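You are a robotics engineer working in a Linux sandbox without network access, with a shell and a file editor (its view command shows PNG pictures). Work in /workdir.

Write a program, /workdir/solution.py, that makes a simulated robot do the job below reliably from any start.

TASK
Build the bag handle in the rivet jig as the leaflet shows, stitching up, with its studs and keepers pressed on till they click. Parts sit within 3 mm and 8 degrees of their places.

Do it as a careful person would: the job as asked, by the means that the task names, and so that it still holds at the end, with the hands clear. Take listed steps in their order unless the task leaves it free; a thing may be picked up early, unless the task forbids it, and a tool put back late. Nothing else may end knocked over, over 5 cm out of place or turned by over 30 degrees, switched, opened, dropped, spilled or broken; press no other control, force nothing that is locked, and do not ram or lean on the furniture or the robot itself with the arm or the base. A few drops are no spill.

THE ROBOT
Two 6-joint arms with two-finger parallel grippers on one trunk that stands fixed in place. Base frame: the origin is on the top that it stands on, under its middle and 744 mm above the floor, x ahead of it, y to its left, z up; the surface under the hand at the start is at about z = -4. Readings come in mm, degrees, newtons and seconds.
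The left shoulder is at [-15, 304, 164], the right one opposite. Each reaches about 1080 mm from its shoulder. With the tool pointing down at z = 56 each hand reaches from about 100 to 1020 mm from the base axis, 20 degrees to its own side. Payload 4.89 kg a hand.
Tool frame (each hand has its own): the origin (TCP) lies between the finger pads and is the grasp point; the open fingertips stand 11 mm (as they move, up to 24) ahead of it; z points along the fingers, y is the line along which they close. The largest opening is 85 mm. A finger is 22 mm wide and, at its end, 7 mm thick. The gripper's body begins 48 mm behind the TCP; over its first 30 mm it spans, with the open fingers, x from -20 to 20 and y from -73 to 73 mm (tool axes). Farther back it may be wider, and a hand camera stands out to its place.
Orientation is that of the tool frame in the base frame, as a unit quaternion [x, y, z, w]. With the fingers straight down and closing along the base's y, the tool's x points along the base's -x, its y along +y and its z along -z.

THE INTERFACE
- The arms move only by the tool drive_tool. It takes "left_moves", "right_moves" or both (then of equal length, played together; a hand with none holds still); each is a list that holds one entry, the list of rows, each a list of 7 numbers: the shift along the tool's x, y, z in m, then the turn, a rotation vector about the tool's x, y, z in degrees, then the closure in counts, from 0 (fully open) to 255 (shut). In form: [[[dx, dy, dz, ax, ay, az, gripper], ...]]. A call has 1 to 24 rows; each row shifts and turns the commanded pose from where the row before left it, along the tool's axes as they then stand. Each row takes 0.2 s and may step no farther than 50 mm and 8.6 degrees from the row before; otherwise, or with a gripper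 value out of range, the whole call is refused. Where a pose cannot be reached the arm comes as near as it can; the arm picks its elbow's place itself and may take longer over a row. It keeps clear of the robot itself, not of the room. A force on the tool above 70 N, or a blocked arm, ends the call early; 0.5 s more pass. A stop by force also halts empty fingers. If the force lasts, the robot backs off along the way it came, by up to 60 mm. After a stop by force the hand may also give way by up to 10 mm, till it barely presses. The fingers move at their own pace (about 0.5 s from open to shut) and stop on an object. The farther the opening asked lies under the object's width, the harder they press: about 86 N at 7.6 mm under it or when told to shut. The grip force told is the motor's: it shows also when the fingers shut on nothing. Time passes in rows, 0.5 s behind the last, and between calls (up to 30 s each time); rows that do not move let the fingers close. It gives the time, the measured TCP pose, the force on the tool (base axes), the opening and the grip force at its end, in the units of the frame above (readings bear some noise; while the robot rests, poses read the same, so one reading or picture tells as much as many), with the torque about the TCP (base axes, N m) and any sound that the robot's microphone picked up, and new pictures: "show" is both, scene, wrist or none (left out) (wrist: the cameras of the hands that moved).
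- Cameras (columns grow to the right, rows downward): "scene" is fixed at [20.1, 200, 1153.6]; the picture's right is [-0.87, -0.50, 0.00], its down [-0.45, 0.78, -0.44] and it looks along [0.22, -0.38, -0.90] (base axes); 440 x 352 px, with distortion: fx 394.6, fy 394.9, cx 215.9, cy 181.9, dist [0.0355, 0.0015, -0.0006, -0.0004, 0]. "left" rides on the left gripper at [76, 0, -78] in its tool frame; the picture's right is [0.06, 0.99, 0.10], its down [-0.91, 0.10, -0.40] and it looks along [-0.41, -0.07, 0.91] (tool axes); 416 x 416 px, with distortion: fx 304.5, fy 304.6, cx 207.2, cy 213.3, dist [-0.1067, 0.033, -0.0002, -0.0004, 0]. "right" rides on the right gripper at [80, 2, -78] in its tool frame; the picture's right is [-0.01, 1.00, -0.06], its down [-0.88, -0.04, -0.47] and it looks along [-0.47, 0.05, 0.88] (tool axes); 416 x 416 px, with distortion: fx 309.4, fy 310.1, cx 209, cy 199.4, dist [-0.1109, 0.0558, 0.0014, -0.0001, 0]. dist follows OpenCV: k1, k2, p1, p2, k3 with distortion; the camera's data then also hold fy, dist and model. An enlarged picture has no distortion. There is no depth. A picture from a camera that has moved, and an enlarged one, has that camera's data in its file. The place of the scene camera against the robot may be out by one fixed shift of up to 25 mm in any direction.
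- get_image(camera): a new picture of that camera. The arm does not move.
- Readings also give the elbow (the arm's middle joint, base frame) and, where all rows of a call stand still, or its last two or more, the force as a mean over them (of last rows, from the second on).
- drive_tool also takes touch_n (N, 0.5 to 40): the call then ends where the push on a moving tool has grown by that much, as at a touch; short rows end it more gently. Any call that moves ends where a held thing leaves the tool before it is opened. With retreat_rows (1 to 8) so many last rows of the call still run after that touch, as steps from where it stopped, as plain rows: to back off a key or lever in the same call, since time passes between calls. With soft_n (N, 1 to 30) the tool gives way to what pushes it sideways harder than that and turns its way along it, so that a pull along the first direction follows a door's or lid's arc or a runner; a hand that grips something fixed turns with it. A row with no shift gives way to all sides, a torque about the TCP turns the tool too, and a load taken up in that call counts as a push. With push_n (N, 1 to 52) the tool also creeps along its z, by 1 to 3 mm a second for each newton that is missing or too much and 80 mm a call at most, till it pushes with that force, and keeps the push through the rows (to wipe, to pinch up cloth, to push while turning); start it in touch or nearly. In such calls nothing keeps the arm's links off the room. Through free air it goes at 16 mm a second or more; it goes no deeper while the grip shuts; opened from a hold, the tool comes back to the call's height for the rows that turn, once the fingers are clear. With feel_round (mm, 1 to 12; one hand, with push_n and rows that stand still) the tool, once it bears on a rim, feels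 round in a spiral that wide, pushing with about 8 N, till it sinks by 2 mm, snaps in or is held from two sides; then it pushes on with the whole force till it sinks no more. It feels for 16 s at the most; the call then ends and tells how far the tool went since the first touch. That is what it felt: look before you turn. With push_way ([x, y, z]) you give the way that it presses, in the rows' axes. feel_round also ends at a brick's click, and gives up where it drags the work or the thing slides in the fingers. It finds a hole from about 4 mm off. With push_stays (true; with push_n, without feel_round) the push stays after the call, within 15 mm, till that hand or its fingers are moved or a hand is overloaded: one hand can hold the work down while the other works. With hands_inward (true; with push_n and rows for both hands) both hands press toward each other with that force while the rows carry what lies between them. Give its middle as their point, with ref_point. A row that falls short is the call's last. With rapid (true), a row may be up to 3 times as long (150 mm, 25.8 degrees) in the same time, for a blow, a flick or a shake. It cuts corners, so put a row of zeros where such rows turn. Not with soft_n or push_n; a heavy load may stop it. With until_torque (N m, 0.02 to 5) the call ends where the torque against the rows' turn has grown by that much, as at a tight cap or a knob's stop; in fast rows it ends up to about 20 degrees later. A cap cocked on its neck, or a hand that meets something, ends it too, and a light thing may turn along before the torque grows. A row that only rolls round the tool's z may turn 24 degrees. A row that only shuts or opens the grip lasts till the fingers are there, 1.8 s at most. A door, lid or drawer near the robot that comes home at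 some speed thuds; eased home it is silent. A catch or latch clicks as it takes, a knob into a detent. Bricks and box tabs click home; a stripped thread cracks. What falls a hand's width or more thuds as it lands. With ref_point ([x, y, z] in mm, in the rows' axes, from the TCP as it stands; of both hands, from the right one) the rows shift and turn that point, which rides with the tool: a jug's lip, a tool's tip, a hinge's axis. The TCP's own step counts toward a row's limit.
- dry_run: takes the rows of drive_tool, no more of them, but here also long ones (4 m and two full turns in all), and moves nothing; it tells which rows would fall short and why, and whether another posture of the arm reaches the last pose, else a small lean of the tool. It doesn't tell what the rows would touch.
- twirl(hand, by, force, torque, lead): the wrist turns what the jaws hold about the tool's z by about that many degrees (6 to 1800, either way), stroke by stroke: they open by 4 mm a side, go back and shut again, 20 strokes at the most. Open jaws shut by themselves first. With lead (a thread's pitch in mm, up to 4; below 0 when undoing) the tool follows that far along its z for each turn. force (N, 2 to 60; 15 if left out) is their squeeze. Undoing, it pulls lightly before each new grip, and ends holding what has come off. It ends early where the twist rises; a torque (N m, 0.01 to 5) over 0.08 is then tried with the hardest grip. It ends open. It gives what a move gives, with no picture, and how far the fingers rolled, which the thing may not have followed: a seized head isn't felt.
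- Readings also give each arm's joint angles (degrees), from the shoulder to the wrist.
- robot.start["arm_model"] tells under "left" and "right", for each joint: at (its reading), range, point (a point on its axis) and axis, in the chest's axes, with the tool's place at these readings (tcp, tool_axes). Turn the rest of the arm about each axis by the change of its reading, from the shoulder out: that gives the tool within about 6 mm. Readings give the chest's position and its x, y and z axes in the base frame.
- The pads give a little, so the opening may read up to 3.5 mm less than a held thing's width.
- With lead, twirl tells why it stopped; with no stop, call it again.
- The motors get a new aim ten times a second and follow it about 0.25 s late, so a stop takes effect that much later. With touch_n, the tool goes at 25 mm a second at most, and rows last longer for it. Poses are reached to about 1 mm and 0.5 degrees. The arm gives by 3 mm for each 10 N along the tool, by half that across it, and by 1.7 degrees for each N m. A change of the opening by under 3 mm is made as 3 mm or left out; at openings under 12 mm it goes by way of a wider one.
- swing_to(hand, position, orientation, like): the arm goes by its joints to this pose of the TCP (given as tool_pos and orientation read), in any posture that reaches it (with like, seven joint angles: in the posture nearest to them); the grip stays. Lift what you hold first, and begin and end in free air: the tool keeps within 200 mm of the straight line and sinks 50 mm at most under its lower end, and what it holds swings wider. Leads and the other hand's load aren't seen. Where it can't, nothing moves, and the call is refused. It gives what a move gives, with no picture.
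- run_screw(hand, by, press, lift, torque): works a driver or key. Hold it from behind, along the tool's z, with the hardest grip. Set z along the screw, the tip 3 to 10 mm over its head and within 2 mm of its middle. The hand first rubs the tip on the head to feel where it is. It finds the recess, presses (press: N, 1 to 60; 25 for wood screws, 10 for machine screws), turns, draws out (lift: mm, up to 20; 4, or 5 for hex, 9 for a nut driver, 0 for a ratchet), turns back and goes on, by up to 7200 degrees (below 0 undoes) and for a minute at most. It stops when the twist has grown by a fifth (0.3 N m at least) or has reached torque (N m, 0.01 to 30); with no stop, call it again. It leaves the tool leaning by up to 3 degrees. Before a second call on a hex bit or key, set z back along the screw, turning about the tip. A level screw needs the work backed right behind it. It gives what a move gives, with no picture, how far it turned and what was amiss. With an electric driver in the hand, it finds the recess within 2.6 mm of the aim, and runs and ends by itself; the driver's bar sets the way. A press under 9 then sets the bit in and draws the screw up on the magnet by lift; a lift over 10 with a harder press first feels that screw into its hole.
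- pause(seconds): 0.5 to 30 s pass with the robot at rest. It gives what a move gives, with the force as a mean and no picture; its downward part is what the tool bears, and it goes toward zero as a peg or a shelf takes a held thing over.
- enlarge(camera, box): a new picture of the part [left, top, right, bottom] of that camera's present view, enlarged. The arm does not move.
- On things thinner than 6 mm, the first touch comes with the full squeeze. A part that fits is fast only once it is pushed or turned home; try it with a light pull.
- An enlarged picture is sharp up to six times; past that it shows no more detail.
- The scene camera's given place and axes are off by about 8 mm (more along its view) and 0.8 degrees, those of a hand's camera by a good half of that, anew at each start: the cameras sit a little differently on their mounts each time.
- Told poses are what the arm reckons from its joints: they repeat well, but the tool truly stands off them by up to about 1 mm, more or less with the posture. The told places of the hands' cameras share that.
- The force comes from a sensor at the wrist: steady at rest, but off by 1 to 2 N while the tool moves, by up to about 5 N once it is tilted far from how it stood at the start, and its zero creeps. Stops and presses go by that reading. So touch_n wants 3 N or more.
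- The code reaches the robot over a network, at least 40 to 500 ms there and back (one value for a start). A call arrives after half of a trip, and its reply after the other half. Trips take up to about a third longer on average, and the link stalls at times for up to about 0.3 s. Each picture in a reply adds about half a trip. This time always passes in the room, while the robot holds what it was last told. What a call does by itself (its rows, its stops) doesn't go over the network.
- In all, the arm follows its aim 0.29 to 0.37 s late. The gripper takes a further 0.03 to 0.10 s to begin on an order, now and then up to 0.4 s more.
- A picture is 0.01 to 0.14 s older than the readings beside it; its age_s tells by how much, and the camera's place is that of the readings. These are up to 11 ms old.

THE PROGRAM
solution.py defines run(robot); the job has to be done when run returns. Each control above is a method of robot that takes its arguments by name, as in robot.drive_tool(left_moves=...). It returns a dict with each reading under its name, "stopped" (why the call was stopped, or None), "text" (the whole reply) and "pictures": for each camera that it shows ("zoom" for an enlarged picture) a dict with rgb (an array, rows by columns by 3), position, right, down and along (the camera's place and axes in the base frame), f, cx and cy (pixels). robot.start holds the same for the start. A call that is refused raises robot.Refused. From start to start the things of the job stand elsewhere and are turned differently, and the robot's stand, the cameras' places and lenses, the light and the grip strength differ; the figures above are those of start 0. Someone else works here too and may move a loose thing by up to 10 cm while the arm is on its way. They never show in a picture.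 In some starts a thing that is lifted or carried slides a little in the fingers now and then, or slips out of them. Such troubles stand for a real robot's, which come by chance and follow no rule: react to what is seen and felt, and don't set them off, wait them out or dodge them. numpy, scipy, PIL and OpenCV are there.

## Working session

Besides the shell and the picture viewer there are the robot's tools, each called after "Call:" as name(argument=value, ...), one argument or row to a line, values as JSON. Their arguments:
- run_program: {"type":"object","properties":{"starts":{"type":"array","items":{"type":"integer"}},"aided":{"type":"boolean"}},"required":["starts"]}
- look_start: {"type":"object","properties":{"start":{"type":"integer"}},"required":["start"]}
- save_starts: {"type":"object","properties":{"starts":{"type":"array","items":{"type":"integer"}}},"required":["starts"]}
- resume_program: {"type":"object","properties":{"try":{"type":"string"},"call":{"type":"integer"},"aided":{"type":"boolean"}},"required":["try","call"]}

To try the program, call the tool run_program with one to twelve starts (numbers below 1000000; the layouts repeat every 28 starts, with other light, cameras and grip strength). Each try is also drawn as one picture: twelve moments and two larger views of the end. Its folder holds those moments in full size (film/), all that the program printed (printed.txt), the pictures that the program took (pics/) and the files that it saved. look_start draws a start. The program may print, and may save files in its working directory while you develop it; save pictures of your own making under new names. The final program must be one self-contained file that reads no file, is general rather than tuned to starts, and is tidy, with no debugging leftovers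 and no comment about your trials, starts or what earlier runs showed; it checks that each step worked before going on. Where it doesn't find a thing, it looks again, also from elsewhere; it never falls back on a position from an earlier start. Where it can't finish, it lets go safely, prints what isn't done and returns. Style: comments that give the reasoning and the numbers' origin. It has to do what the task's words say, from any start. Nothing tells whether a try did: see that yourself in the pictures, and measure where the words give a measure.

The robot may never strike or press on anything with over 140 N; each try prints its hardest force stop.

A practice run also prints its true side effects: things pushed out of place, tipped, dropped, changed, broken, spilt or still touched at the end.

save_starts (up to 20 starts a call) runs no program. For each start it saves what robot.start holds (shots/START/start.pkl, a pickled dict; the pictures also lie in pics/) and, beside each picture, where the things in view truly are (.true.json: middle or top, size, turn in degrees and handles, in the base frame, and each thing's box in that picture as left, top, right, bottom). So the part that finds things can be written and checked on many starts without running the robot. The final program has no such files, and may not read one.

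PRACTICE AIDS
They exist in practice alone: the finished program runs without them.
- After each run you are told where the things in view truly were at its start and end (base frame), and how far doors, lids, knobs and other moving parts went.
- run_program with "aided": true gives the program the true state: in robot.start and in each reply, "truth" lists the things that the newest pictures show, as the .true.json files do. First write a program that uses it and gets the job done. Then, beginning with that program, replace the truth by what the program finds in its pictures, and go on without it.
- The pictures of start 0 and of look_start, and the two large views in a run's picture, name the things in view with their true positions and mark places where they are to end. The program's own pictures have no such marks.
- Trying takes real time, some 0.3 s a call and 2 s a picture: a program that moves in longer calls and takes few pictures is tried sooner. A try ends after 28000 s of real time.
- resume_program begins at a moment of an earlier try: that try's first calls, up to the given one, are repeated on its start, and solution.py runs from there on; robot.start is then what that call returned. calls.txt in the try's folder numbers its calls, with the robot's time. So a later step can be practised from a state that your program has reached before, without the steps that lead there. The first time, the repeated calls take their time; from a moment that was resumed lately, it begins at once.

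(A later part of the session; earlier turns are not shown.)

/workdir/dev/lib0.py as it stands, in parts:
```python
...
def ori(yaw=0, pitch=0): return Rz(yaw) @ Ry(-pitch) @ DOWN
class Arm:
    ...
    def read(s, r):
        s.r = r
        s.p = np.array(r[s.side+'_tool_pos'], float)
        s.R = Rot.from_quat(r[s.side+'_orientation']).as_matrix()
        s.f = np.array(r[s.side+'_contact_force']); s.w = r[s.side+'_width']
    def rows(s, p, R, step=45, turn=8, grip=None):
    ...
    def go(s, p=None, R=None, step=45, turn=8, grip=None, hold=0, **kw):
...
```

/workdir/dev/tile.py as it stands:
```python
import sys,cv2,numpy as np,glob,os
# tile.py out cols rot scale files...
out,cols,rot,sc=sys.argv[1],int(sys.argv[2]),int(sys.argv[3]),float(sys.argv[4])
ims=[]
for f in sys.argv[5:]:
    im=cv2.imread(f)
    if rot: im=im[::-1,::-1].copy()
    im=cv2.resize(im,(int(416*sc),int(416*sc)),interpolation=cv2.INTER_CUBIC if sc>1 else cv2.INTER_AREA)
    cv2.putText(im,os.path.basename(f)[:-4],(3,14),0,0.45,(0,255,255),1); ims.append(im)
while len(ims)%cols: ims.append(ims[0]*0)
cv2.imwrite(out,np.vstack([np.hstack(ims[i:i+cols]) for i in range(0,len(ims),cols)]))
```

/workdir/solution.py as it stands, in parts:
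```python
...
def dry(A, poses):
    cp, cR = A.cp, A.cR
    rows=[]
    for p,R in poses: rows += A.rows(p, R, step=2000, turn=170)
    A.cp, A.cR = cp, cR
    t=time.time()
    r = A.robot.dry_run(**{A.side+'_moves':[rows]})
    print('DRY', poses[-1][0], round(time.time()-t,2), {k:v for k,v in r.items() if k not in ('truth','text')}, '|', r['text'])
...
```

View /workdir/out/b.png

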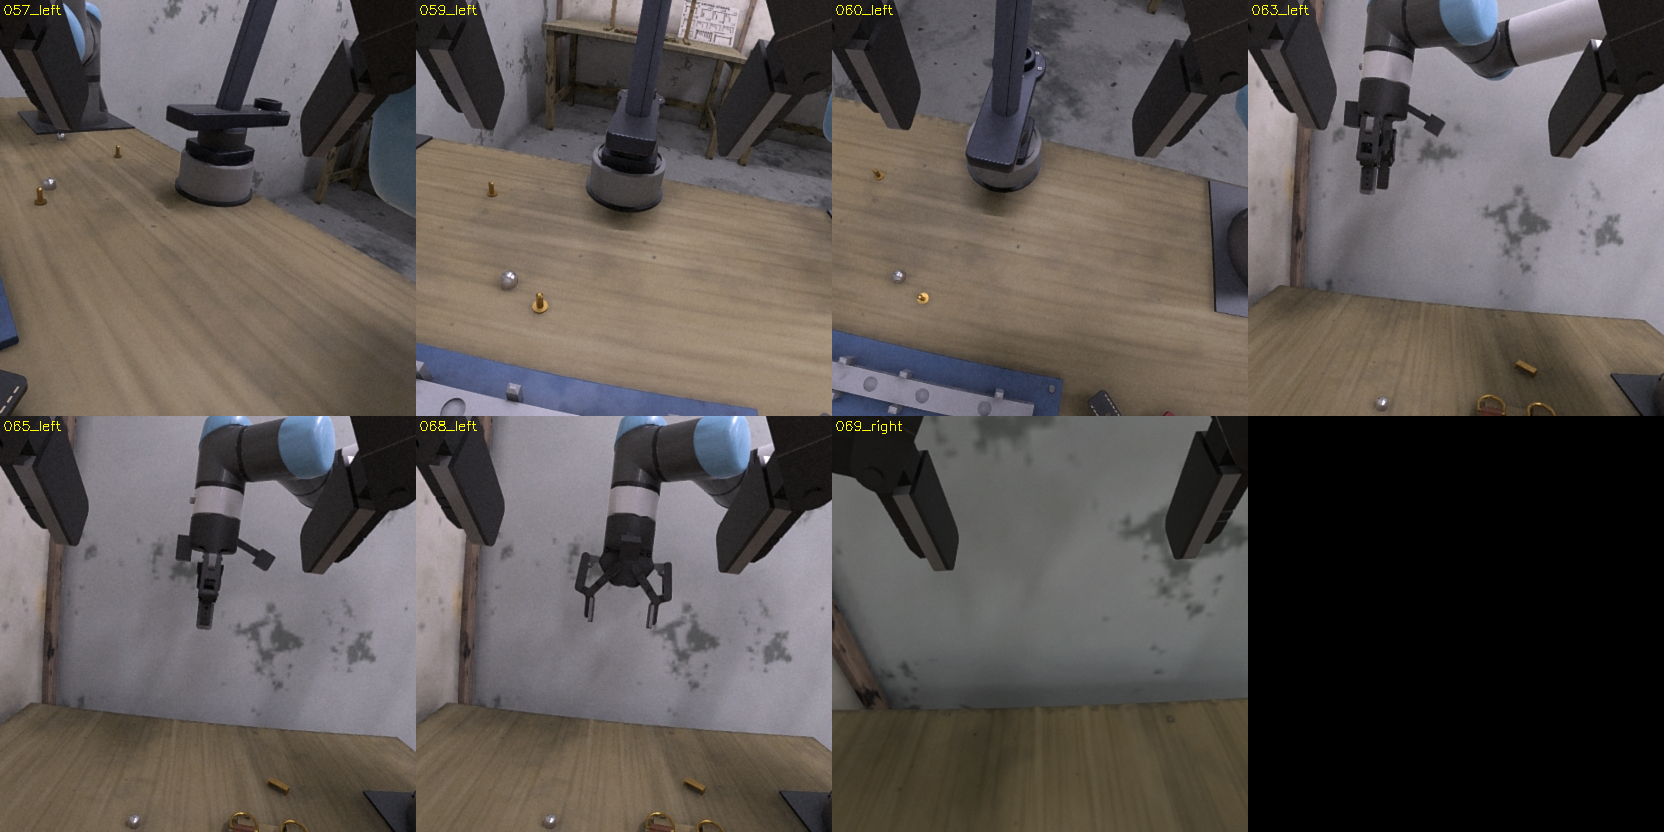

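```bash
cd /workdir; mkdir -p src; cat > src/10_head.py <<'E'
import itertools

import cv2
import numpy as np
from scipy import ndimage, optimize
from scipy.spatial.distance import cdist
from scipy.spatial.transform import Rotation

UP = np.array([0.0, 0.0, 1.0])


class Failed(Exception):
    """A step that could not be done; the text says which."""


def turn(axis, degrees):
    return Rotation.from_euler(axis, degrees, degrees=True).as_matrix()


def aim(yaw, tilt=0.0):
    """Tool orientation: fingers down, camera facing `yaw`, fingers swung forward by `tilt`."""
    return turn("z", yaw) @ turn("y", -tilt) @ np.diag([-1.0, 1.0, -1.0])


def heading(degrees):
    return np.array([np.cos(np.radians(degrees)), np.sin(np.radians(degrees)), 0.0])


def bearing(vector):
    return np.degrees(np.arctan2(vector[1], vector[0]))


def wrap(degrees, period=360.0):
    return (degrees + period / 2) % period - period / 2


def at_height(point, z):
    return np.array([point[0], point[1], z], float)


def apart(a, b):
    """Distance seen from above."""
    return float(np.hypot(a[0] - b[0], a[1] - b[1]))


def angle_between(a, b):
    return np.degrees(Rotation.from_matrix(a.T @ b).magnitude())


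E
cat > src/20_kin.py <<'E'
# ---------------------------------------------------------------------------------------------
# Kinematics and clearance
# ---------------------------------------------------------------------------------------------
# Link lengths as robot.start["arm_model"] gives them. The right arm mirrors the left one in y.
ARM_FOOT = np.array([60.0, 420.0, 0.0])
SHOULDER_Z, UPPER_ARM, FOREARM = 164.0, 425.0, 392.0
SHOULDER_SIDE, FOREARM_SIDE, WRIST_SIDE = 138.0, 7.0, 134.0
WRIST_LINK, TOOL_LENGTH = 100.0, 242.0


def rod(a, b, radius, count):
    """A rod as a row of balls, each (x, y, z, radius)."""
    share = np.linspace(0, 1, count)[:, None]
    return np.c_[np.asarray(a) * (1 - share) + np.asarray(b) * share, np.full(count, radius)]


def gap(balls, others):
    return (cdist(balls[:, :3], others[:, :3]) - balls[:, 3:] - others[:, 3]).min()


# The camera mast between the arms: foot, bracket and pole, measured in hand-camera pictures.
MAST = np.vstack([rod((0, 0, 20), (0, 0, 50), 45, 2), rod((40, 0, 100), (-80, 0, 100), 25, 5),
                  rod((-10, 0, 100), (-150, 0, 850), 22, 25)])


class Posture:
    """An arm's elbow-up posture, from its wrist centre and its three wrist angles.

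    Paths are straight lines in these six numbers, so they never wind a joint past its end.
    """

    def __init__(self, sign, numbers):
        self.sign, self.numbers = sign, np.asarray(numbers, float)
        self.mirror = np.array([1.0, sign, 1.0])
        wrist = self.numbers[:3] * self.mirror
        pitch, bend, roll = np.radians(self.numbers[3:])
        out, side = self.plane(wrist)
        link = out * np.cos(pitch) + UP * np.sin(pitch)
        z = (out * np.sin(pitch) - UP * np.cos(pitch)) * np.sin(bend) + side * np.cos(bend)
        x = np.cross(z, link) * np.sin(roll) - link * np.cos(roll)
        x, z = x * self.mirror, z * self.mirror
        self.R = np.c_[x, np.cross(z, x), z]
        self.p = self.numbers[:3] + TOOL_LENGTH * z

        hub = ARM_FOOT + SHOULDER_Z * UP
        reach = wrist - WRIST_LINK * link - hub
        span = np.hypot(reach @ out, reach[2])
        # 8 mm short of the stretched arm, and 8 degrees inside the wrist's ranges.
        self.valid = (150 < span < UPPER_ARM + FOREARM - 8 and reach @ out > 20
                      and apart(wrist, ARM_FOOT) > WRIST_SIDE + 25
                      and abs(self.numbers[5]) < 167 and 25 < self.numbers[4] < 155)
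        if not self.valid:
            return
        lean = np.arctan2(reach @ out, reach[2]) - np.arccos(
            (UPPER_ARM ** 2 + span ** 2 - FOREARM ** 2) / (2 * UPPER_ARM * span))
        elbow = hub + UPPER_ARM * (out * np.sin(lean) + UP * np.cos(lean))
        knuckle = wrist - WRIST_LINK * link
        cuff = knuckle - (WRIST_SIDE - FOREARM_SIDE) * side
        flip = np.r_[self.mirror, 1.0]
        self.inner = flip * np.vstack([
            rod(ARM_FOOT, ARM_FOOT + 20 * UP, 75, 2), rod(hub - 100 * UP, hub + 20 * UP, 60, 5),
            rod(hub + 38 * side, hub + 158 * side, 60, 5),
            rod(hub + SHOULDER_SIDE * side, elbow + SHOULDER_SIDE * side, 50, 14)])
        self.middle = flip * np.vstack([rod(elbow + 27 * side, elbow + 147 * side, 55, 4),
                                        rod(elbow + FOREARM_SIDE * side, cuff, 38, 12)])
        self.outer = flip * np.vstack([rod(cuff - 20 * side, knuckle, 40, 5),
                                       rod(knuckle - 10 * link, wrist + 10 * link, 40, 4)])

    @staticmethod
    def plane(wrist):
        """Level unit vectors along and across the plane in which the (left) arm folds."""
        distance = max(apart(wrist, ARM_FOOT), WRIST_SIDE)
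        way = bearing(wrist - ARM_FOOT) + np.degrees(np.arcsin(WRIST_SIDE / distance))
        return heading(way), heading(way - 90)

    @classmethod
    def of(cls, sign, p, R):
        mirror = np.array([1.0, sign, 1.0])
        wrist = p - TOOL_LENGTH * R[:, 2]
        x, z = R[:, 0] * mirror, R[:, 2] * mirror
        out, side = cls.plane(wrist * mirror)
        pitch = np.arctan2(z @ out, -z[2])
        link = out * np.cos(pitch) + UP * np.sin(pitch)
        roll = np.arctan2(x @ np.cross(z, link), -x @ link)
        return cls(sign, np.r_[wrist, np.degrees([pitch, np.arccos(z @ side), roll])])


E
cat src/10_head.py src/20_kin.py dev/lib0.py > solution.py; cat >> solution.py <<'E'
import re
def run(robot):
    L = Arm(robot, 'left'); R = Arm(robot, 'right')
    L.go([350, 50, 300], ori(-60, 0), grip=150)
    R.go([400,-560,330], ori(0,0))
    rng=np.random.default_rng(0); out=[]
    P0=Posture.of(1,L.p,L.R)
    for k in range(700):
        kind=k%3
        c=[(60,420),(0,0),(60,-420)][kind]
        a=rng.uniform(*[(-110,30),(-100,100),(-10,100)][kind]); d=rng.uniform(*[(170,290),(50,140),(100,260)][kind])
        p=np.array([c[0],c[1],20.])+d*heading(a)
        Rm=ori(rng.uniform(-180,180), rng.choice([0,0,0,15,-15,30]))
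        top=p+[0,0,250] if kind==1 else p+heading(a if kind==0 else 75)*170+[0,0,50]
        P1=Posture.of(1,top,Rm); P2=Posture.of(1,p,Rm)
        if not(P1.valid and P2.valid): continue
        cp,cR=L.cp,L.cR; rows=[]
        for t in (.25,.5,.75,1):
            Q=Posture(1,P0.numbers*(1-t)+P1.numbers*t); rows+=L.rows(Q.p,Q.R,2000,170)
        rows+=L.rows(p,Rm,2000,170); L.cp,L.cR=cp,cR
        r=robot.dry_run(left_moves=[rows])
        out.append((kind,top,p,Rm,r['text']))
    pickle.dump((out,R.p,R.R,L.p,L.R,R.r['left_joint angles'],R.r['right_joint angles']),open('dry.pkl','wb'))
E
python3 - <<'E'
import pickle,numpy as np,os
from scipy.spatial.transform import Rotation as Rot
np.set_printoptions(precision=2,suppress=True,linewidth=200)
A=[]
for s in os.listdir('/workdir/shots'):
    d=pickle.load(open(f'/workdir/shots/{s}/start.pkl','rb'))
    for h in('left','right'):
        R=Rot.from_quat(d[h+'_orientation']).as_matrix(); c=d['pictures'][h]
        A.append(np.r_[R.T@(c['position']-d[h+'_tool_pos']),R.T@c['along'],R.T@c['right'],c['f'],c['cx'],c['cy'],c['dist'][:2],c['rgb'].shape[0]])
A=np.array(A);print(A.min(0));print(A.max(0))
E
```

```text
[ 74.    -7.56 -82.7   -0.51  -0.07   0.86  -0.12   0.99  -0.08 267.3  195.5  195.5   -0.13  -0.   416.  ]
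[ 84.94   5.45 -74.8   -0.35   0.07   0.94   0.12   1.     0.1  355.1  220.1  220.5   -0.05   0.06 416.  ]
```

Call:
run_program(
  starts=[0],
)

```text
start 0: the program ran to its end; ended at 32 s after 498 calls; force stops 0; side effects: none; picture: runs/007_start0/film.png
truly, at the start (base frame, mm): beige lining strip middle [420.0, 214.0, 17.0], turned 50.0 degrees; red core strip middle [346.0, 316.0, 17.0], turned -127.0 degrees; stitched black top strip middle [384.0, 266.0, 17.0], turned -137.0 degrees; brown ring tab middle [317.0, -383.0, 15.0], turned -98.0 degrees; brown ring tab middle [379.0, -392.0, 15.0], turned -98.0 degrees; brass rivet post middle [468.0, -329.0, 5.0], turned -49.0 degrees; brass rivet post middle [407.0, -88.0, 5.0], turned -83.0 degrees; brass keeper middle [390.0, -241.0, 2.0], turned -147.0 degrees; brass keeper middle [304.0, -513.0, 2.0], turned -131.0 degrees; silver dome stud middle [195.0, -86.0, 2.0], turned -107.0 degrees; silver dome stud middle [367.0, 110.0, 2.0], turned -179.0 degrees; silver dome stud middle [126.0, -282.0, 2.0], turned 79.0 degrees; silver dome stud middle [512.0, -419.0, 2.0], turned 68.0 degrees; silver dome stud middle [478.0, -237.0, 2.0], turned 97.0 degrees; leaflet middle [637.0, -40.0, 119.0], turned -89.0 degrees; tab rest middle [348.0, -385.0, 4.0], turned -98.0 degrees
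truly, at the end (base frame, mm): beige lining strip middle [420.0, 214.0, 17.0], turned 50.0 degrees; red core strip middle [346.0, 316.0, 17.0], turned -127.0 degrees; stitched black top strip middle [384.0, 266.0, 17.0], turned -137.0 degrees; brown ring tab middle [317.0, -383.0, 15.0], turned -98.0 degrees; brown ring tab middle [379.0, -392.0, 15.0], turned -98.0 degrees; brass rivet post middle [468.0, -329.0, 5.0], turned -49.0 degrees; brass rivet post middle [407.0, -88.0, 5.0], turned -83.0 degrees; brass rivet post middle [276.0, -321.0, 5.0], turned 56.0 degrees; brass keeper middle [390.0, -241.0, 2.0], turned -147.0 degrees; brass keeper middle [304.0, -513.0, 2.0], turned -131.0 degrees; silver dome stud middle [195.0, -86.0, 2.0], turned -107.0 degrees; silver dome stud middle [367.0, 110.0, 2.0], turned -179.0 degrees; silver dome stud middle [126.0, -282.0, 2.0], turned 79.0 degrees; silver dome stud middle [512.0, -419.0, 2.0], turned 68.0 degrees; silver dome stud middle [478.0, -237.0, 2.0], turned 97.0 degrees; leather rest middle [382.0, 266.0, 5.0], turned -55.0 degrees
left t 2.3 cmd [350.  50. 300.] err [-0.4 -0.4  0. ] rot [ 0.1  -0.06 -0.  ] f [ 0.9 -0.1  0.2] w 35.5 gf 0.1
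right t 3.9 cmd [ 400. -560.  330.] err [ 0.1  0.5 -0.1] rot [-0.11 -0.34  0.11] f [-0.2 -0.5 -0.4] w 85.0 gf 0.1
```

```bash
cd /workdir; cat > dev/dryan.py <<'E'
import pickle,re,glob,collections
exec(open('src/10_head.py').read()+open('src/20_kin.py').read())
np.set_printoptions(precision=0,suppress=True,linewidth=200)
out,Rp,RR,Lp,LR,jl,jr=pickle.load(open(glob.glob('runs/007_start0/**/dry.pkl',recursive=True)[0],'rb'))
O=Posture.of(-1,Rp,RR); print(O.numbers,jr,O.p-Rp, Posture.of(1,Lp,LR).numbers,jl)
def hand(p,R,w=35):
    b=np.vstack([rod((0,0,-250),(0,0,-85),40,7),[[0,w/2+5,8,15],[0,-w/2-5,8,15],[0,w/2+10,-20,17],[0,-w/2-10,-20,17],[0,48,-55,22],[0,-48,-55,22],[-35,0,-88,20],[78,0,-85,22]]])
    return np.c_[b[:,:3]@R.T+p,b[:,3]]
ok=collections.defaultdict(list);bad=collections.defaultdict(list)
for kind,top,p,R,text in out:
    def cl(q):
        P=Posture.of(1,q,R); H=np.vstack([hand(q,R),P.outer]); ob=[P.inner,MAST,np.vstack([O.inner,O.middle,O.outer])][kind]
        if kind: H=np.vstack([H,P.middle])
        D=cdist(H[:,:3],ob[:,:3])-H[:,3:]-ob[:,3]; i,j=np.unravel_index(D.argmin(),D.shape); return round(D.min()),int(i),int(j)
    if 'every' in text: ok[kind].append(min(cl(top+(p-top)*t) for t in np.linspace(0,1,20)))
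    else:
        m=re.search(r'\(row (\d): (.*?); short by ([\d.]+)',text)
        if m and m[1]=='5' and 'meet' in m[2]:
            q=p+(top-p)/np.linalg.norm(top-p)*float(m[3]); bad[kind].append(cl(q))
        elif not m or 'meet' not in m[2]: print(text)
for k in range(3): print(k,len(ok[k]),'ok',sorted(ok[k])[:14],'\n',len(bad[k]),' bad',sorted(bad[k])[::-1][:14],'median',np.median([b[0] for b in bad[k]]))
E
python3 dev/dryan.py
```

```text
[ 399. -559.  572.    0.   90.  -44.] [-43.8, -20.8, 0.0, 109.3, 88.7, 89.9, -43.8] [0. 0. 0.] [349.  49. 542.  -0.  90. -25.] [35.5, -5.1, 0.0, 101.8, 96.6, 90.1, -24.5]
0 66 ok [(33, 14, 11), (38, 15, 6), (38, 15, 6), (40, 15, 6), (40, 15, 6), (40, 20, 14), (41, 15, 6), (42, 20, 14), (45, 20, 14), (46, 20, 14), (47, 15, 6), (47, 20, 14), (47, 20, 14), (47, 20, 14)] 
 2  bad [(28, 14, 11), (26, 14, 10)] median 27.0
1 65 ok [(-30, 13, 2), (-25, 11, 2), (-25, 14, 2), (-23, 14, 2), (-18, 13, 2), (-18, 14, 2), (-18, 14, 2), (-16, 6, 2), (-15, 14, 2), (-15, 14, 2), (-11, 12, 2), (-10, 13, 2), (-9, 12, 2), (-9, 14, 2)] 
 98  bad [(80, 12, 13), (5, 11, 1), (4, 6, 2), (3, 22, 17), (3, 7, 1), (2, 10, 2), (2, 8, 4), (1, 13, 2), (1, 11, 1), (1, 9, 2), (0, 12, 11), (0, 8, 3), (-1, 11, 1), (-2, 22, 15)] median -8.0
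2 19 ok [(3, 4, 11), (9, 23, 16), (14, 4, 11), (14, 23, 16), (23, 14, 10), (23, 23, 16), (26, 4, 11), (29, 23, 16), (34, 13, 11), (36, 5, 11), (36, 13, 11), (39, 13, 11), (41, 20, 11), (42, 11, 11)] 
 152  bad [(171, 13, 11), (166, 13, 11), (145, 23, 19), (130, 23, 18), (110, 23, 19), (109, 14, 11), (104, 23, 18), (82, 12, 11), (70, 14, 11), (62, 23, 18), (37, 14, 11), (31, 20, 15), (31, 13, 11), (29, 14, 11)] median 13.0
```

```bash
cd /workdir; cat > src/30_pic.py <<'E'
# ---------------------------------------------------------------------------------------------
# Pictures
# ---------------------------------------------------------------------------------------------
def fingertip(opening):
    """How far the fingertips stand ahead of the TCP: they swing on 57 mm links, 11 to 24 mm."""
    return 23.9 - 57.0 + np.sqrt(57.0 ** 2 - (opening / 2 - 6.3) ** 2)


def corners(xs, ys, zs):
    return np.array(list(itertools.product(xs, ys, zs)), float)


class Picture:
    """A hand camera's picture. Its pose follows the hand's present camera calibration."""

    def __init__(self, hand, data):
        self.hand, self.rgb = hand, data["rgb"]
        self.told_place = np.array(data["position"], float)
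        self.told_axes = np.c_[data["right"], data["down"], data["along"]]
        self.focal = np.array([data["f"], data.get("fy", data["f"])])
        self.middle = np.array([data["cx"], data["cy"]]) - 0.5  # told from the picture's corner
        self.dist = np.array(data.get("dist", np.zeros(5)), float)
        self.tool_p, self.tool_R, self.opening = hand.p, hand.R, hand.opening

    def pose(self, error=None):
        """The camera's place and axes, given its mounting error (shift in mm, turn in degrees)."""
        error = self.hand.camera_error if error is None else error
        return (self.told_place + self.told_axes @ error[:3],
                self.told_axes @ cv2.Rodrigues(np.radians(error[3:]))[0])

    def project(self, points, error=None):
        place, axes = self.pose(error)
        seen = (np.asarray(points) - place) @ axes
        flat = seen[..., :2] / np.maximum(seen[..., 2:], 1.0)
        x, y = flat[..., 0], flat[..., 1]
        k1, k2, p1, p2, _ = self.dist
        r2 = np.minimum(x * x + y * y, 2.0)  # the lens model only holds inside the picture
        radial = 1 + k1 * r2 + k2 * r2 * r2
        bent = np.stack([x * radial + 2 * p1 * x * y + p2 * (r2 + 2 * x * x),
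                         y * radial + 2 * p2 * x * y + p1 * (r2 + 2 * y * y)], -1)
        return bent * self.focal + self.middle

    def rays(self, pixels):
        bent = (np.reshape(pixels, (-1, 1, 2)) - self.middle) / self.focal
        flat = cv2.undistortPoints(bent, np.eye(3), self.dist)[:, 0]
        return np.c_[flat, np.ones(len(flat))] @ self.pose()[1].T

    def on_level(self, pixels, z):
        """Where the pixels' rays meet the level z."""
        place, rays = self.pose()[0], self.rays(pixels)
        return place + rays * (z - place[2]) / np.minimum(rays[:, 2:], -0.05)

    def sample(self, image, pixels):
        pixels = np.asarray(pixels, np.float32)
        return cv2.remap(image, pixels[..., 0], pixels[..., 1], cv2.INTER_LINEAR,
                         borderMode=cv2.BORDER_REPLICATE)

    def shows(self, points, rim=3):
        pixels = self.project(points)
        return ((pixels > rim) & (pixels < np.array(self.rgb.shape[1::-1]) - 1 - rim)).all(-1)

    def cover(self, bodies):
        """Mask of the pixels that convex bodies, each given by its corners, take up."""
        mask = np.zeros(self.rgb.shape[:2], np.uint8)
        for body in bodies:
            outline = cv2.convexHull(np.int32(np.round(self.project(body).clip(-9e3, 9e3) * 16)))
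            cv2.fillConvexPoly(mask, outline, 1, shift=4)
        return mask > 0

    def fingers(self, spare=3.0):
        """Mask of the hand's own fingers and body, `spare` mm larger all round."""
        inner, tip = self.opening / 2 - spare, fingertip(self.opening)
        bodies = [corners((-30, 24 + spare), (-75, 75), (-60, spare - 48))]
        for side in (-1, 1):
            pad = corners((-11 - spare, 11 + spare), (inner, inner + 8 + 2 * spare), [tip + spare])
            root = corners((-11 - spare, 11 + spare), (inner, inner + 17 + 2 * spare), [tip - 38])
            links = np.vstack([corners((-20, 20 + spare), (inner + 2, inner + 34), [tip - 38]),
                               corners((-20, 20 + spare), (6, 76), [-58])])
            bodies += [np.vstack([pad, root]) * (1, side, 1), links * (1, side, 1)]
        return self.cover([body @ self.tool_R.T + self.tool_p for body in bodies])


E
cat > src/50_hand.py <<'E'
# ---------------------------------------------------------------------------------------------
# Moving a hand
# ---------------------------------------------------------------------------------------------
WIDE_OPEN = 85.0
ROW_SHIFT, ROW_TURN, ROWS_PER_CALL = 45.0, 8.0, 24  # a little under the interface's limits
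TRAVEL_FLOOR = 45.0  # above all that lies on the table: the finished handle ends near z = 40
ROOMY = 36.0  # from this clearance of the ball model on, the robot never refuses a pose


class Hand:
    """One arm with its gripper and camera."""

    def __init__(self, robot, name):
        self.robot, self.name, self.sign = robot, name, 1 if name == "left" else -1
        self.other = None
        self.obstacles = np.zeros((0, 4))
        self.load = np.zeros((0, 4))  # balls round what it holds, in the tool frame
        self.camera_error = np.zeros(6)
        self.asked_opening = WIDE_OPEN
        self.read(robot.start)
        self.lens = robot.start["pictures"][name]
        first = Picture(self, self.lens)
        self.camera_place = self.R.T @ (first.told_place - self.p)
        self.camera_axes = self.R.T @ first.told_axes

    def read(self, reply):
        self.reply = reply
        self.p = np.array(reply[self.name + "_tool_pos"], float)
        self.R = Rotation.from_quat(reply[self.name + "_orientation"]).as_matrix()
        self.force = np.array(reply[self.name + "_contact_force"], float)
        self.opening = reply[self.name + "_width"]

    # -- clearance

    def balls(self, posture, opening=None):
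        """Balls round the wrist, gripper, camera and load."""
        opening = self.opening if opening is None else opening
        half, tip = opening / 2, fingertip(opening)
        finger = np.array([[0, half + 4, tip - 12, 12], [0, half + 10, tip - 40, 16],
                           [0, 38 + half / 3, -55, 22]])
        tool = np.vstack([rod((0, 0, -250), (0, 0, -85), 40, 7), finger, finger * (1, -1, 1, 1),
                          [[-35, 0, -88, 20], [80, 0, -85, 24]], self.load])
        return np.vstack([np.c_[tool[:, :3] @ posture.R.T + posture.p, tool[:, 3]], posture.outer])

    def posture(self, p=None, R=None):
        return Posture.of(self.sign, self.p if p is None else p, self.R if R is None else R)

    def body(self, posture=None):
        posture = posture or self.posture()
        return np.vstack([posture.inner, posture.middle, self.balls(posture)])

    def clearance(self, posture, others, opening=None):
        """Least distance from the robot and the obstacles, each weighed by the room it needs."""
        if not posture.valid:
            return -np.inf
        hand = self.balls(posture, opening)
        arm = np.vstack([hand, posture.middle])
        least = min(gap(hand, posture.inner), gap(np.vstack([arm, posture.inner]), others),
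                    gap(hand[7:-9], posture.middle), gap(arm, MAST) + 20)
        if len(self.obstacles):
            least = min(least, gap(arm, self.obstacles))
        return least

    # -- paths

    def leg(self, start, end):
        change = end.numbers - start.numbers
        swing = np.abs(change[3:]).sum()
        count = int(max(np.linalg.norm(change[:3]) / 25, swing / 7)) + 1
        return [Posture(self.sign, start.numbers + change * (i + 1) / count) for i in range(count)]

    def route(self, p, R, start=None, others=None):
        """Poses that lead to (p, R) through free air, or None: direct, lifted or by a detour."""
        start, end = start or self.posture(), self.posture(p, R)
        if not end.valid:
            return None
        others = self.other.body() if others is None else others
        need = min(ROOMY, max(self.clearance(start, others), 0), self.clearance(end, others)) - 3
        floor = min(TRAVEL_FLOOR, self.lowest(start), self.lowest(end)) - 3

        def moved(posture, shift):
            return Posture(self.sign, posture.numbers + np.r_[shift, 0, 0, 0])

        def detours():
            halfway = Posture(self.sign, (start.numbers + end.numbers) / 2)
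            yield []
            for rise in (40, 120):
                yield [moved(halfway, rise * UP)]
            top = max(start.numbers[2], end.numbers[2])
            raised = [moved(q, (top + 20 - q.numbers[2]) * UP) for q in (start, end)]
            yield raised
            for z, x, y in itertools.product((top + 20, 420, 600), (330, 430, 240), (0, 200, 400)):
                hub = np.array([x, self.sign * y, z])
                over = [moved(q, hub - q.numbers[:3]) for q in (start, end)]
                yield [moved(halfway, hub - halfway.numbers[:3])]
                yield over
                yield [raised[0], *over, raised[1]]

        for detour in detours():
            stops = [start, *detour, end]
            path = [q for a, b in zip(stops, stops[1:]) for q in self.leg(a, b)]
            if all(self.clearance(q, others) >= need and self.lowest(q) >= floor for q in path):
                return [(q.p, q.R) for q in path]
        return None

    def lowest(self, posture):
        balls = self.balls(posture)
        return (balls[:, 2] - balls[:, 3]).min()

    def rows(self, poses, shift=ROW_SHIFT, swing=ROW_TURN):
        """The interface's rows from the present pose through the given ones."""
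        counts = float(np.clip(255 * (1 - self.asked_opening / WIDE_OPEN), 0, 255))
        rows, p, R = [], self.p, self.R
        for index, (next_p, next_R) in enumerate(poses):
            if index + 1 < len(poses) and np.linalg.norm(poses[index + 1][0] - p) < shift \
                    and angle_between(R, poses[index + 1][1]) < swing:
                continue
            spin = Rotation.from_matrix(R.T @ next_R).as_rotvec(degrees=True)
            count = int(max(np.linalg.norm(next_p - p) / shift, np.linalg.norm(spin) / swing)) + 1
            for _ in range(count):
                rows.append([*map(float, np.r_[R.T @ (next_p - p) / 1000, spin] / count), counts])
                R = R @ Rotation.from_rotvec(spin / count, degrees=True).as_matrix()
            p = next_p
        return rows

    def feasible(self, poses, last=()):
        """Whether the robot itself agrees to the poses (thinned to fit one call) and `last`."""
        picks = np.unique(np.linspace(0, len(poses) - 1, 20 - len(last)).round().astype(int))
        rows, p, R = [], self.p, self.R
        for next_p, next_R in [poses[i] for i in picks] + list(last):
            spin = Rotation.from_matrix(R.T @ next_R).as_rotvec(degrees=True)
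            rows.append([*map(float, np.r_[R.T @ (next_p - p) / 1000, spin]), 128.0])
            p, R = next_p, next_R
        return "fall short" not in self.robot.dry_run(**{self.name + "_moves": [rows]})["text"]

    # -- moves

    def drive(self, poses, shift=ROW_SHIFT, opening=None, rest=0, **options):
        """Go through the poses, then stand for `rest` rows. Returns why it stopped, or None."""
        if opening is not None:
            self.asked_opening = opening
        rows = self.rows(poses, shift)
        rows += [[0.0] * 6 + rows[-1][6:]] * rest
        for first in range(0, len(rows), ROWS_PER_CALL):
            moves = {self.name + "_moves": [rows[first:first + ROWS_PER_CALL]]}
            self.read(self.robot.drive_tool(**moves, **options))
            if self.reply["stopped"]:
                break
        return self.reply["stopped"]

    # -- camera

    def preview(self, p=None, R=None):
        """The geometry of the picture that the camera would take from a pose."""
        p, R = self.p if p is None else p, self.R if R is None else R
        right, down, along = (R @ self.camera_axes).T
        picture = Picture(self, dict(self.lens, position=p + R @ self.camera_place,
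                                     right=right, down=down, along=along))
        picture.tool_p, picture.tool_R = p, R
        return picture

    def snap(self):
        return Picture(self, self.robot.get_image(camera=self.name)["pictures"][self.name])

    def zoom(self, points):
        """An enlarged picture of the square round the points, six times at the most."""
        pixels, size = self.preview().project(points), self.lens["rgb"].shape[0]
        low, high = pixels.min(0).clip(0, size), pixels.max(0).clip(0, size)
        side = int(np.clip((high - low).max(), size / 6, size))
        left, top = map(int, ((low + high - side) / 2).clip(0, size - side))
        reply = self.robot.enlarge(camera=self.name, box=[left, top, left + side, top + side])
        return Picture(self, reply["pictures"]["zoom"])

    def camera_at(self, place, R):
        """The TCP position that brings the camera to a place."""
        return np.asarray(place, float) - R @ self.camera_place


E
python3 - <<'E'
s=open('/workdir/src/20_kin.py').read()
s=s.replace('''        if not self.valid:
            return
        lean = np.arctan2(reach @ out, reach[2]) - np.arccos(
            (UPPER_ARM ** 2 + span ** 2 - FOREARM ** 2) / (2 * UPPER_ARM * span))
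''','''        lean = np.arctan2(reach @ out, reach[2]) - np.arccos(
            min((UPPER_ARM ** 2 + span ** 2 - FOREARM ** 2) / (2 * UPPER_ARM * span), 1.0))
''')
open('/workdir/src/20_kin.py','w').write(s)
E
cat src/10_head.py src/20_kin.py src/30_pic.py src/50_hand.py > solution.py; cat >> solution.py <<'E'
import pickle,time
def run(robot):
    L,R=Hand(robot,'left'),Hand(robot,'right'); L.other,R.other=R,L
    log=[]; truth={}
    def shot(h,tag):
        r=robot.get_image(camera=h.name)
        log.append(dict(tag=tag,hand=h.name,data=r['pictures'][h.name],p=h.p,R=h.R,opening=h.opening))
        for t in r.get('truth',[]): truth[(t['name'],tuple(t['centre']))]=t
    def go(h,place,yaws,tilt):
        for yaw in yaws:
            Rm=aim(yaw,tilt); p=h.camera_at(place,Rm)
            if h.clearance(h.posture(p,Rm),h.other.body())<ROOMY: continue
            path=h.route(p,Rm)
            if path and h.feasible(path):
                st=h.drive(path,rest=1)
                if st or np.linalg.norm(h.p-p)>5: print('off',st,h.p-p)
                return True
        print('no way',h.name,place)
    for h in (L,R):
        h.drive([(at_height(h.p,max(h.p[2],340)),h.R)])
    go(R,(400,-560,420),[0],0)
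    if go(L,(250,20,440),[0],18): shot(L,'leaflet')
    if go(L,(470,380,410),[0,30,-30],-24): shot(L,'s')
    if go(L,(250,220,410),[-90,-60,-120],-24): shot(L,'s')
    if go(L,(400,30,410),[0,-30],-24): shot(L,'s')
    if go(L,(190,-90,400),[-90,-120],-15): shot(L,'s')
    go(L,(400,520,420),[0],0)
    if go(R,(300,-130,410),[0,30,60],-24): shot(R,'s')
    if go(R,(500,-400,410),[0,30,-30],-24): shot(R,'s')
    if go(R,(420,-480,400),[150,120,-170],-5): shot(R,'s')
    pickle.dump((log,list(truth.values())),open('survey.pkl','wb'))
E
```

```text
(no output)
```

Call:
run_program(
  starts=[6,26],
  aided=true,
)

```text
start 6: the program ran to its end; ended at 45 s after 28 calls; force stops 0; side effects: none; picture: runs/008_start6/film.png
truly, at the start (base frame, mm): beige lining strip middle [315.0, 396.0, 19.0], turned -8.0 degrees; red core strip middle [324.0, 515.0, 19.0], turned 178.0 degrees; stitched black top strip middle [318.0, 451.0, 19.0], turned -13.0 degrees; brown ring tab middle [113.0, -147.0, 18.0], turned -131.0 degrees; brass rivet post middle [421.0, 249.0, 8.0], turned 37.0 degrees; brass rivet post middle [441.0, 212.0, 8.0], turned 33.0 degrees; brass keeper middle [178.0, -178.0, 4.0], turned 163.0 degrees; brass keeper middle [368.0, 84.0, 4.0], turned -3.0 degrees; silver dome stud middle [387.0, -44.0, 5.0], turned -75.0 degrees; silver dome stud middle [74.0, -12.0, 5.0], turned 161.0 degrees; silver dome stud middle [328.0, -155.0, 5.0], turned -116.0 degrees; leaflet middle [568.0, -12.0, 131.0], turned -102.0 degrees; leather rest middle [319.0, 452.0, 8.0], turned -93.0 degrees
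truly, at the end (base frame, mm): beige lining strip middle [315.0, 396.0, 19.0], turned -8.0 degrees; red core strip middle [324.0, 515.0, 19.0], turned 178.0 degrees; stitched black top strip middle [318.0, 451.0, 19.0], turned -13.0 degrees; brown ring tab middle [52.0, -121.0, 18.0], turned -146.0 degrees; brown ring tab middle [113.0, -147.0, 18.0], turned -131.0 degrees; brass rivet post middle [188.0, 128.0, 8.0], turned 120.0 degrees; brass rivet post middle [421.0, 249.0, 8.0], turned 37.0 degrees; brass rivet post middle [253.0, -263.0, 8.0], turned 168.0 degrees; brass rivet post middle [441.0, 212.0, 8.0], turned 33.0 degrees; brass keeper middle [178.0, -178.0, 4.0], turned 163.0 degrees; brass keeper middle [368.0, 84.0, 4.0], turned -3.0 degrees; silver dome stud middle [138.0, 95.0, 5.0], turned -173.0 degrees; silver dome stud middle [227.0, -222.0, 5.0], turned 169.0 degrees; silver dome stud middle [387.0, -44.0, 5.0], turned -75.0 degrees; silver dome stud middle [74.0, -12.0, 5.0], turned 161.0 degrees; silver dome stud middle [328.0, -155.0, 5.0], turned -116.0 degrees
no way left (190, -90, 400)

start 26: the program ran to its end; ended at 39 s after 28 calls; force stops 0; side effects: none; picture: runs/008_start26/film.png
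truly, at the start (base frame, mm): beige lining strip middle [288.0, 278.0, 18.0], turned 160.0 degrees; red core strip middle [310.0, 332.0, 18.0], turned -33.0 degrees; stitched black top strip middle [262.0, 236.0, 18.0], turned 164.0 degrees; brown ring tab middle [208.0, -316.0, 18.0], turned -85.0 degrees; brown ring tab middle [267.0, -311.0, 18.0], turned -85.0 degrees; brass keeper middle [158.0, -358.0, 3.0], turned -73.0 degrees; brass keeper middle [49.0, -212.0, 3.0], turned -12.0 degrees; silver dome stud middle [265.0, 101.0, 4.0], turned 110.0 degrees; silver dome stud middle [82.0, -316.0, 4.0], turned 86.0 degrees; leaflet middle [543.0, -94.0, 135.0], turned -89.0 degrees
truly, at the end (base frame, mm): beige lining strip middle [288.0, 278.0, 18.0], turned 160.0 degrees; red core strip middle [310.0, 332.0, 18.0], turned -33.0 degrees; stitched black top strip middle [262.0, 236.0, 18.0], turned 164.0 degrees; brown ring tab middle [208.0, -316.0, 18.0], turned -85.0 degrees; brown ring tab middle [267.0, -311.0, 18.0], turned -85.0 degrees; brass rivet post middle [327.0, -230.0, 7.0], turned -150.0 degrees; brass rivet post middle [228.0, -480.0, 7.0], turned -154.0 degrees; brass rivet post middle [177.0, -541.0, 7.0], turned -71.0 degrees; brass rivet post middle [341.0, -17.0, 7.0], turned -108.0 degrees; brass keeper middle [158.0, -358.0, 3.0], turned -73.0 degrees; brass keeper middle [49.0, -212.0, 3.0], turned -12.0 degrees; silver dome stud middle [265.0, 101.0, 4.0], turned 110.0 degrees; silver dome stud middle [308.0, -93.0, 4.0], turned 15.0 degrees; silver dome stud middle [304.0, -412.0, 4.0], turned 22.0 degrees; silver dome stud middle [274.0, -78.0, 4.0], turned 41.0 degrees; tab rest middle [237.0, -310.0, 7.0], turned -85.0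 degrees
no way left (190, -90, 400)
off stopped in row 15 (right hand): the arm was blocked (hand on something outside); the commanded pose is now the measured one [-24.57869288  14.56461184   1.48881259]
```

```bash
cd /workdir; python3 dev/tile.py out/b.png 4 1 1 $(for D in $(ls -d runs/* | tail -2); do ls $D/pics/*.png | tail -n +4; done)
```

```text
(no output)
```

View /workdir/out/b.png

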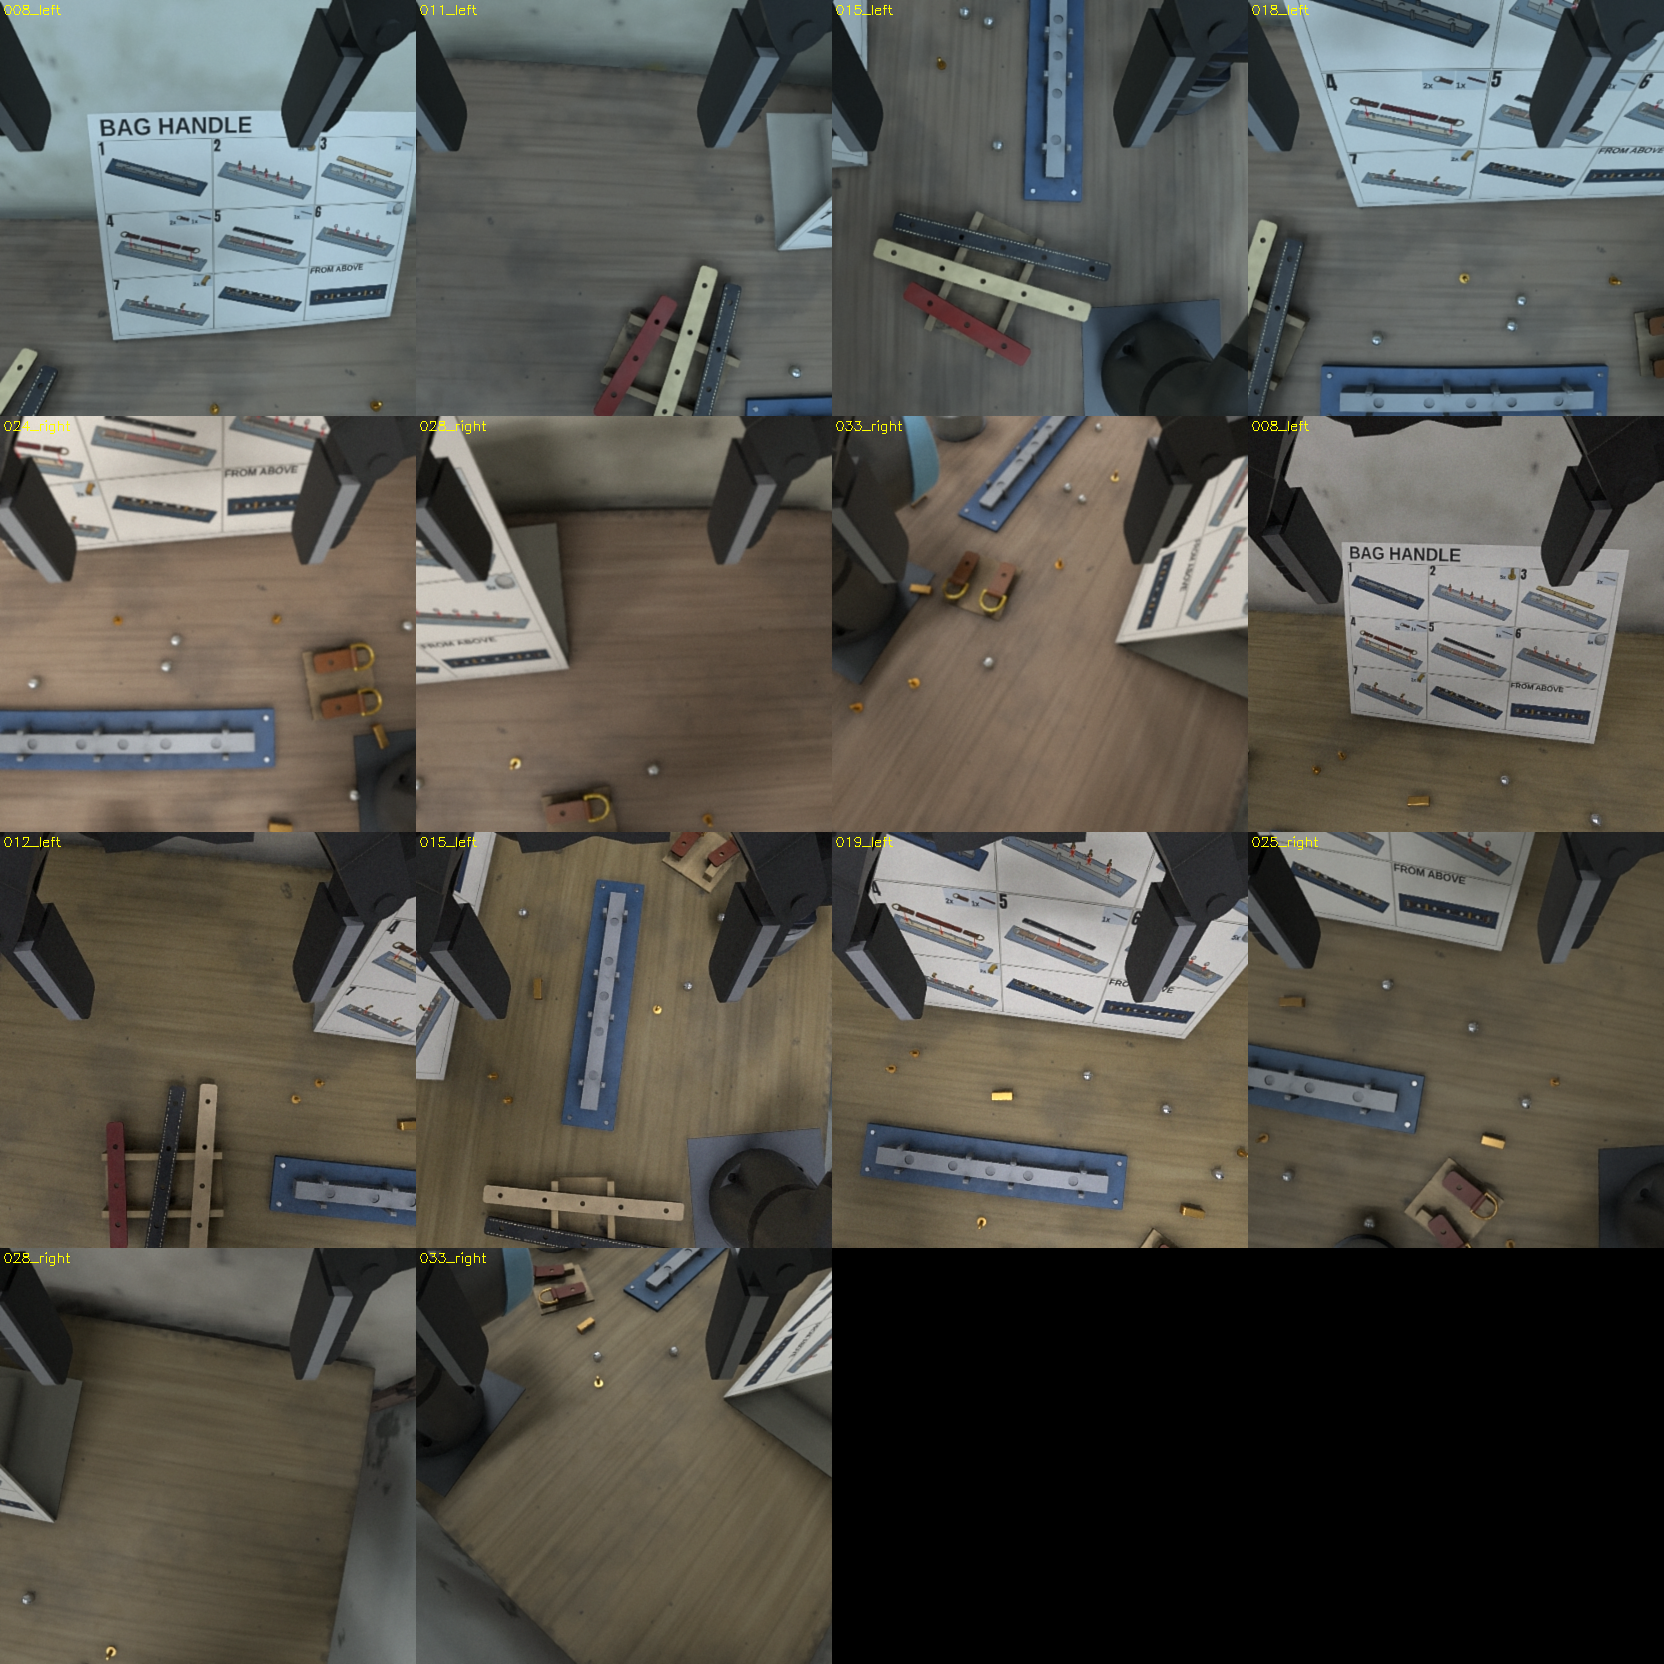

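```bash
cd /workdir; python3 - <<'E'
s=open('solution.py').read()
a=s.index("    go(R,(400,-560,420),[0],0)"); b=s.index("    pickle.dump((log")
s=s[:a]+'''    go(R,(340,-500,420),[0],0)
    if go(L,(170,20,480),[0],22): shot(L,'leaflet')
    if go(L,(330,380,430),[0,30,-30],-12): shot(L,'s')
    if go(L,(270,250,430),[-90,-60,-120],-24): shot(L,'s')
    if go(L,(300,30,430),[0,-30],-24): shot(L,'s')
    if go(L,(200,-30,420),[-110,-90],-5): shot(L,'s')
    go(L,(340,500,420),[0],0)
    if go(R,(230,-130,430),[0,30,60],-24): shot(R,'s')
    if go(R,(380,-400,430),[0,30,-30],-10): shot(R,'s')
    if go(R,(400,-520,400),[150,120,-170],-5): shot(R,'s')
'''+s[b:]
open('solution.py','w').write(s)
E
```

```text
(no output)
```

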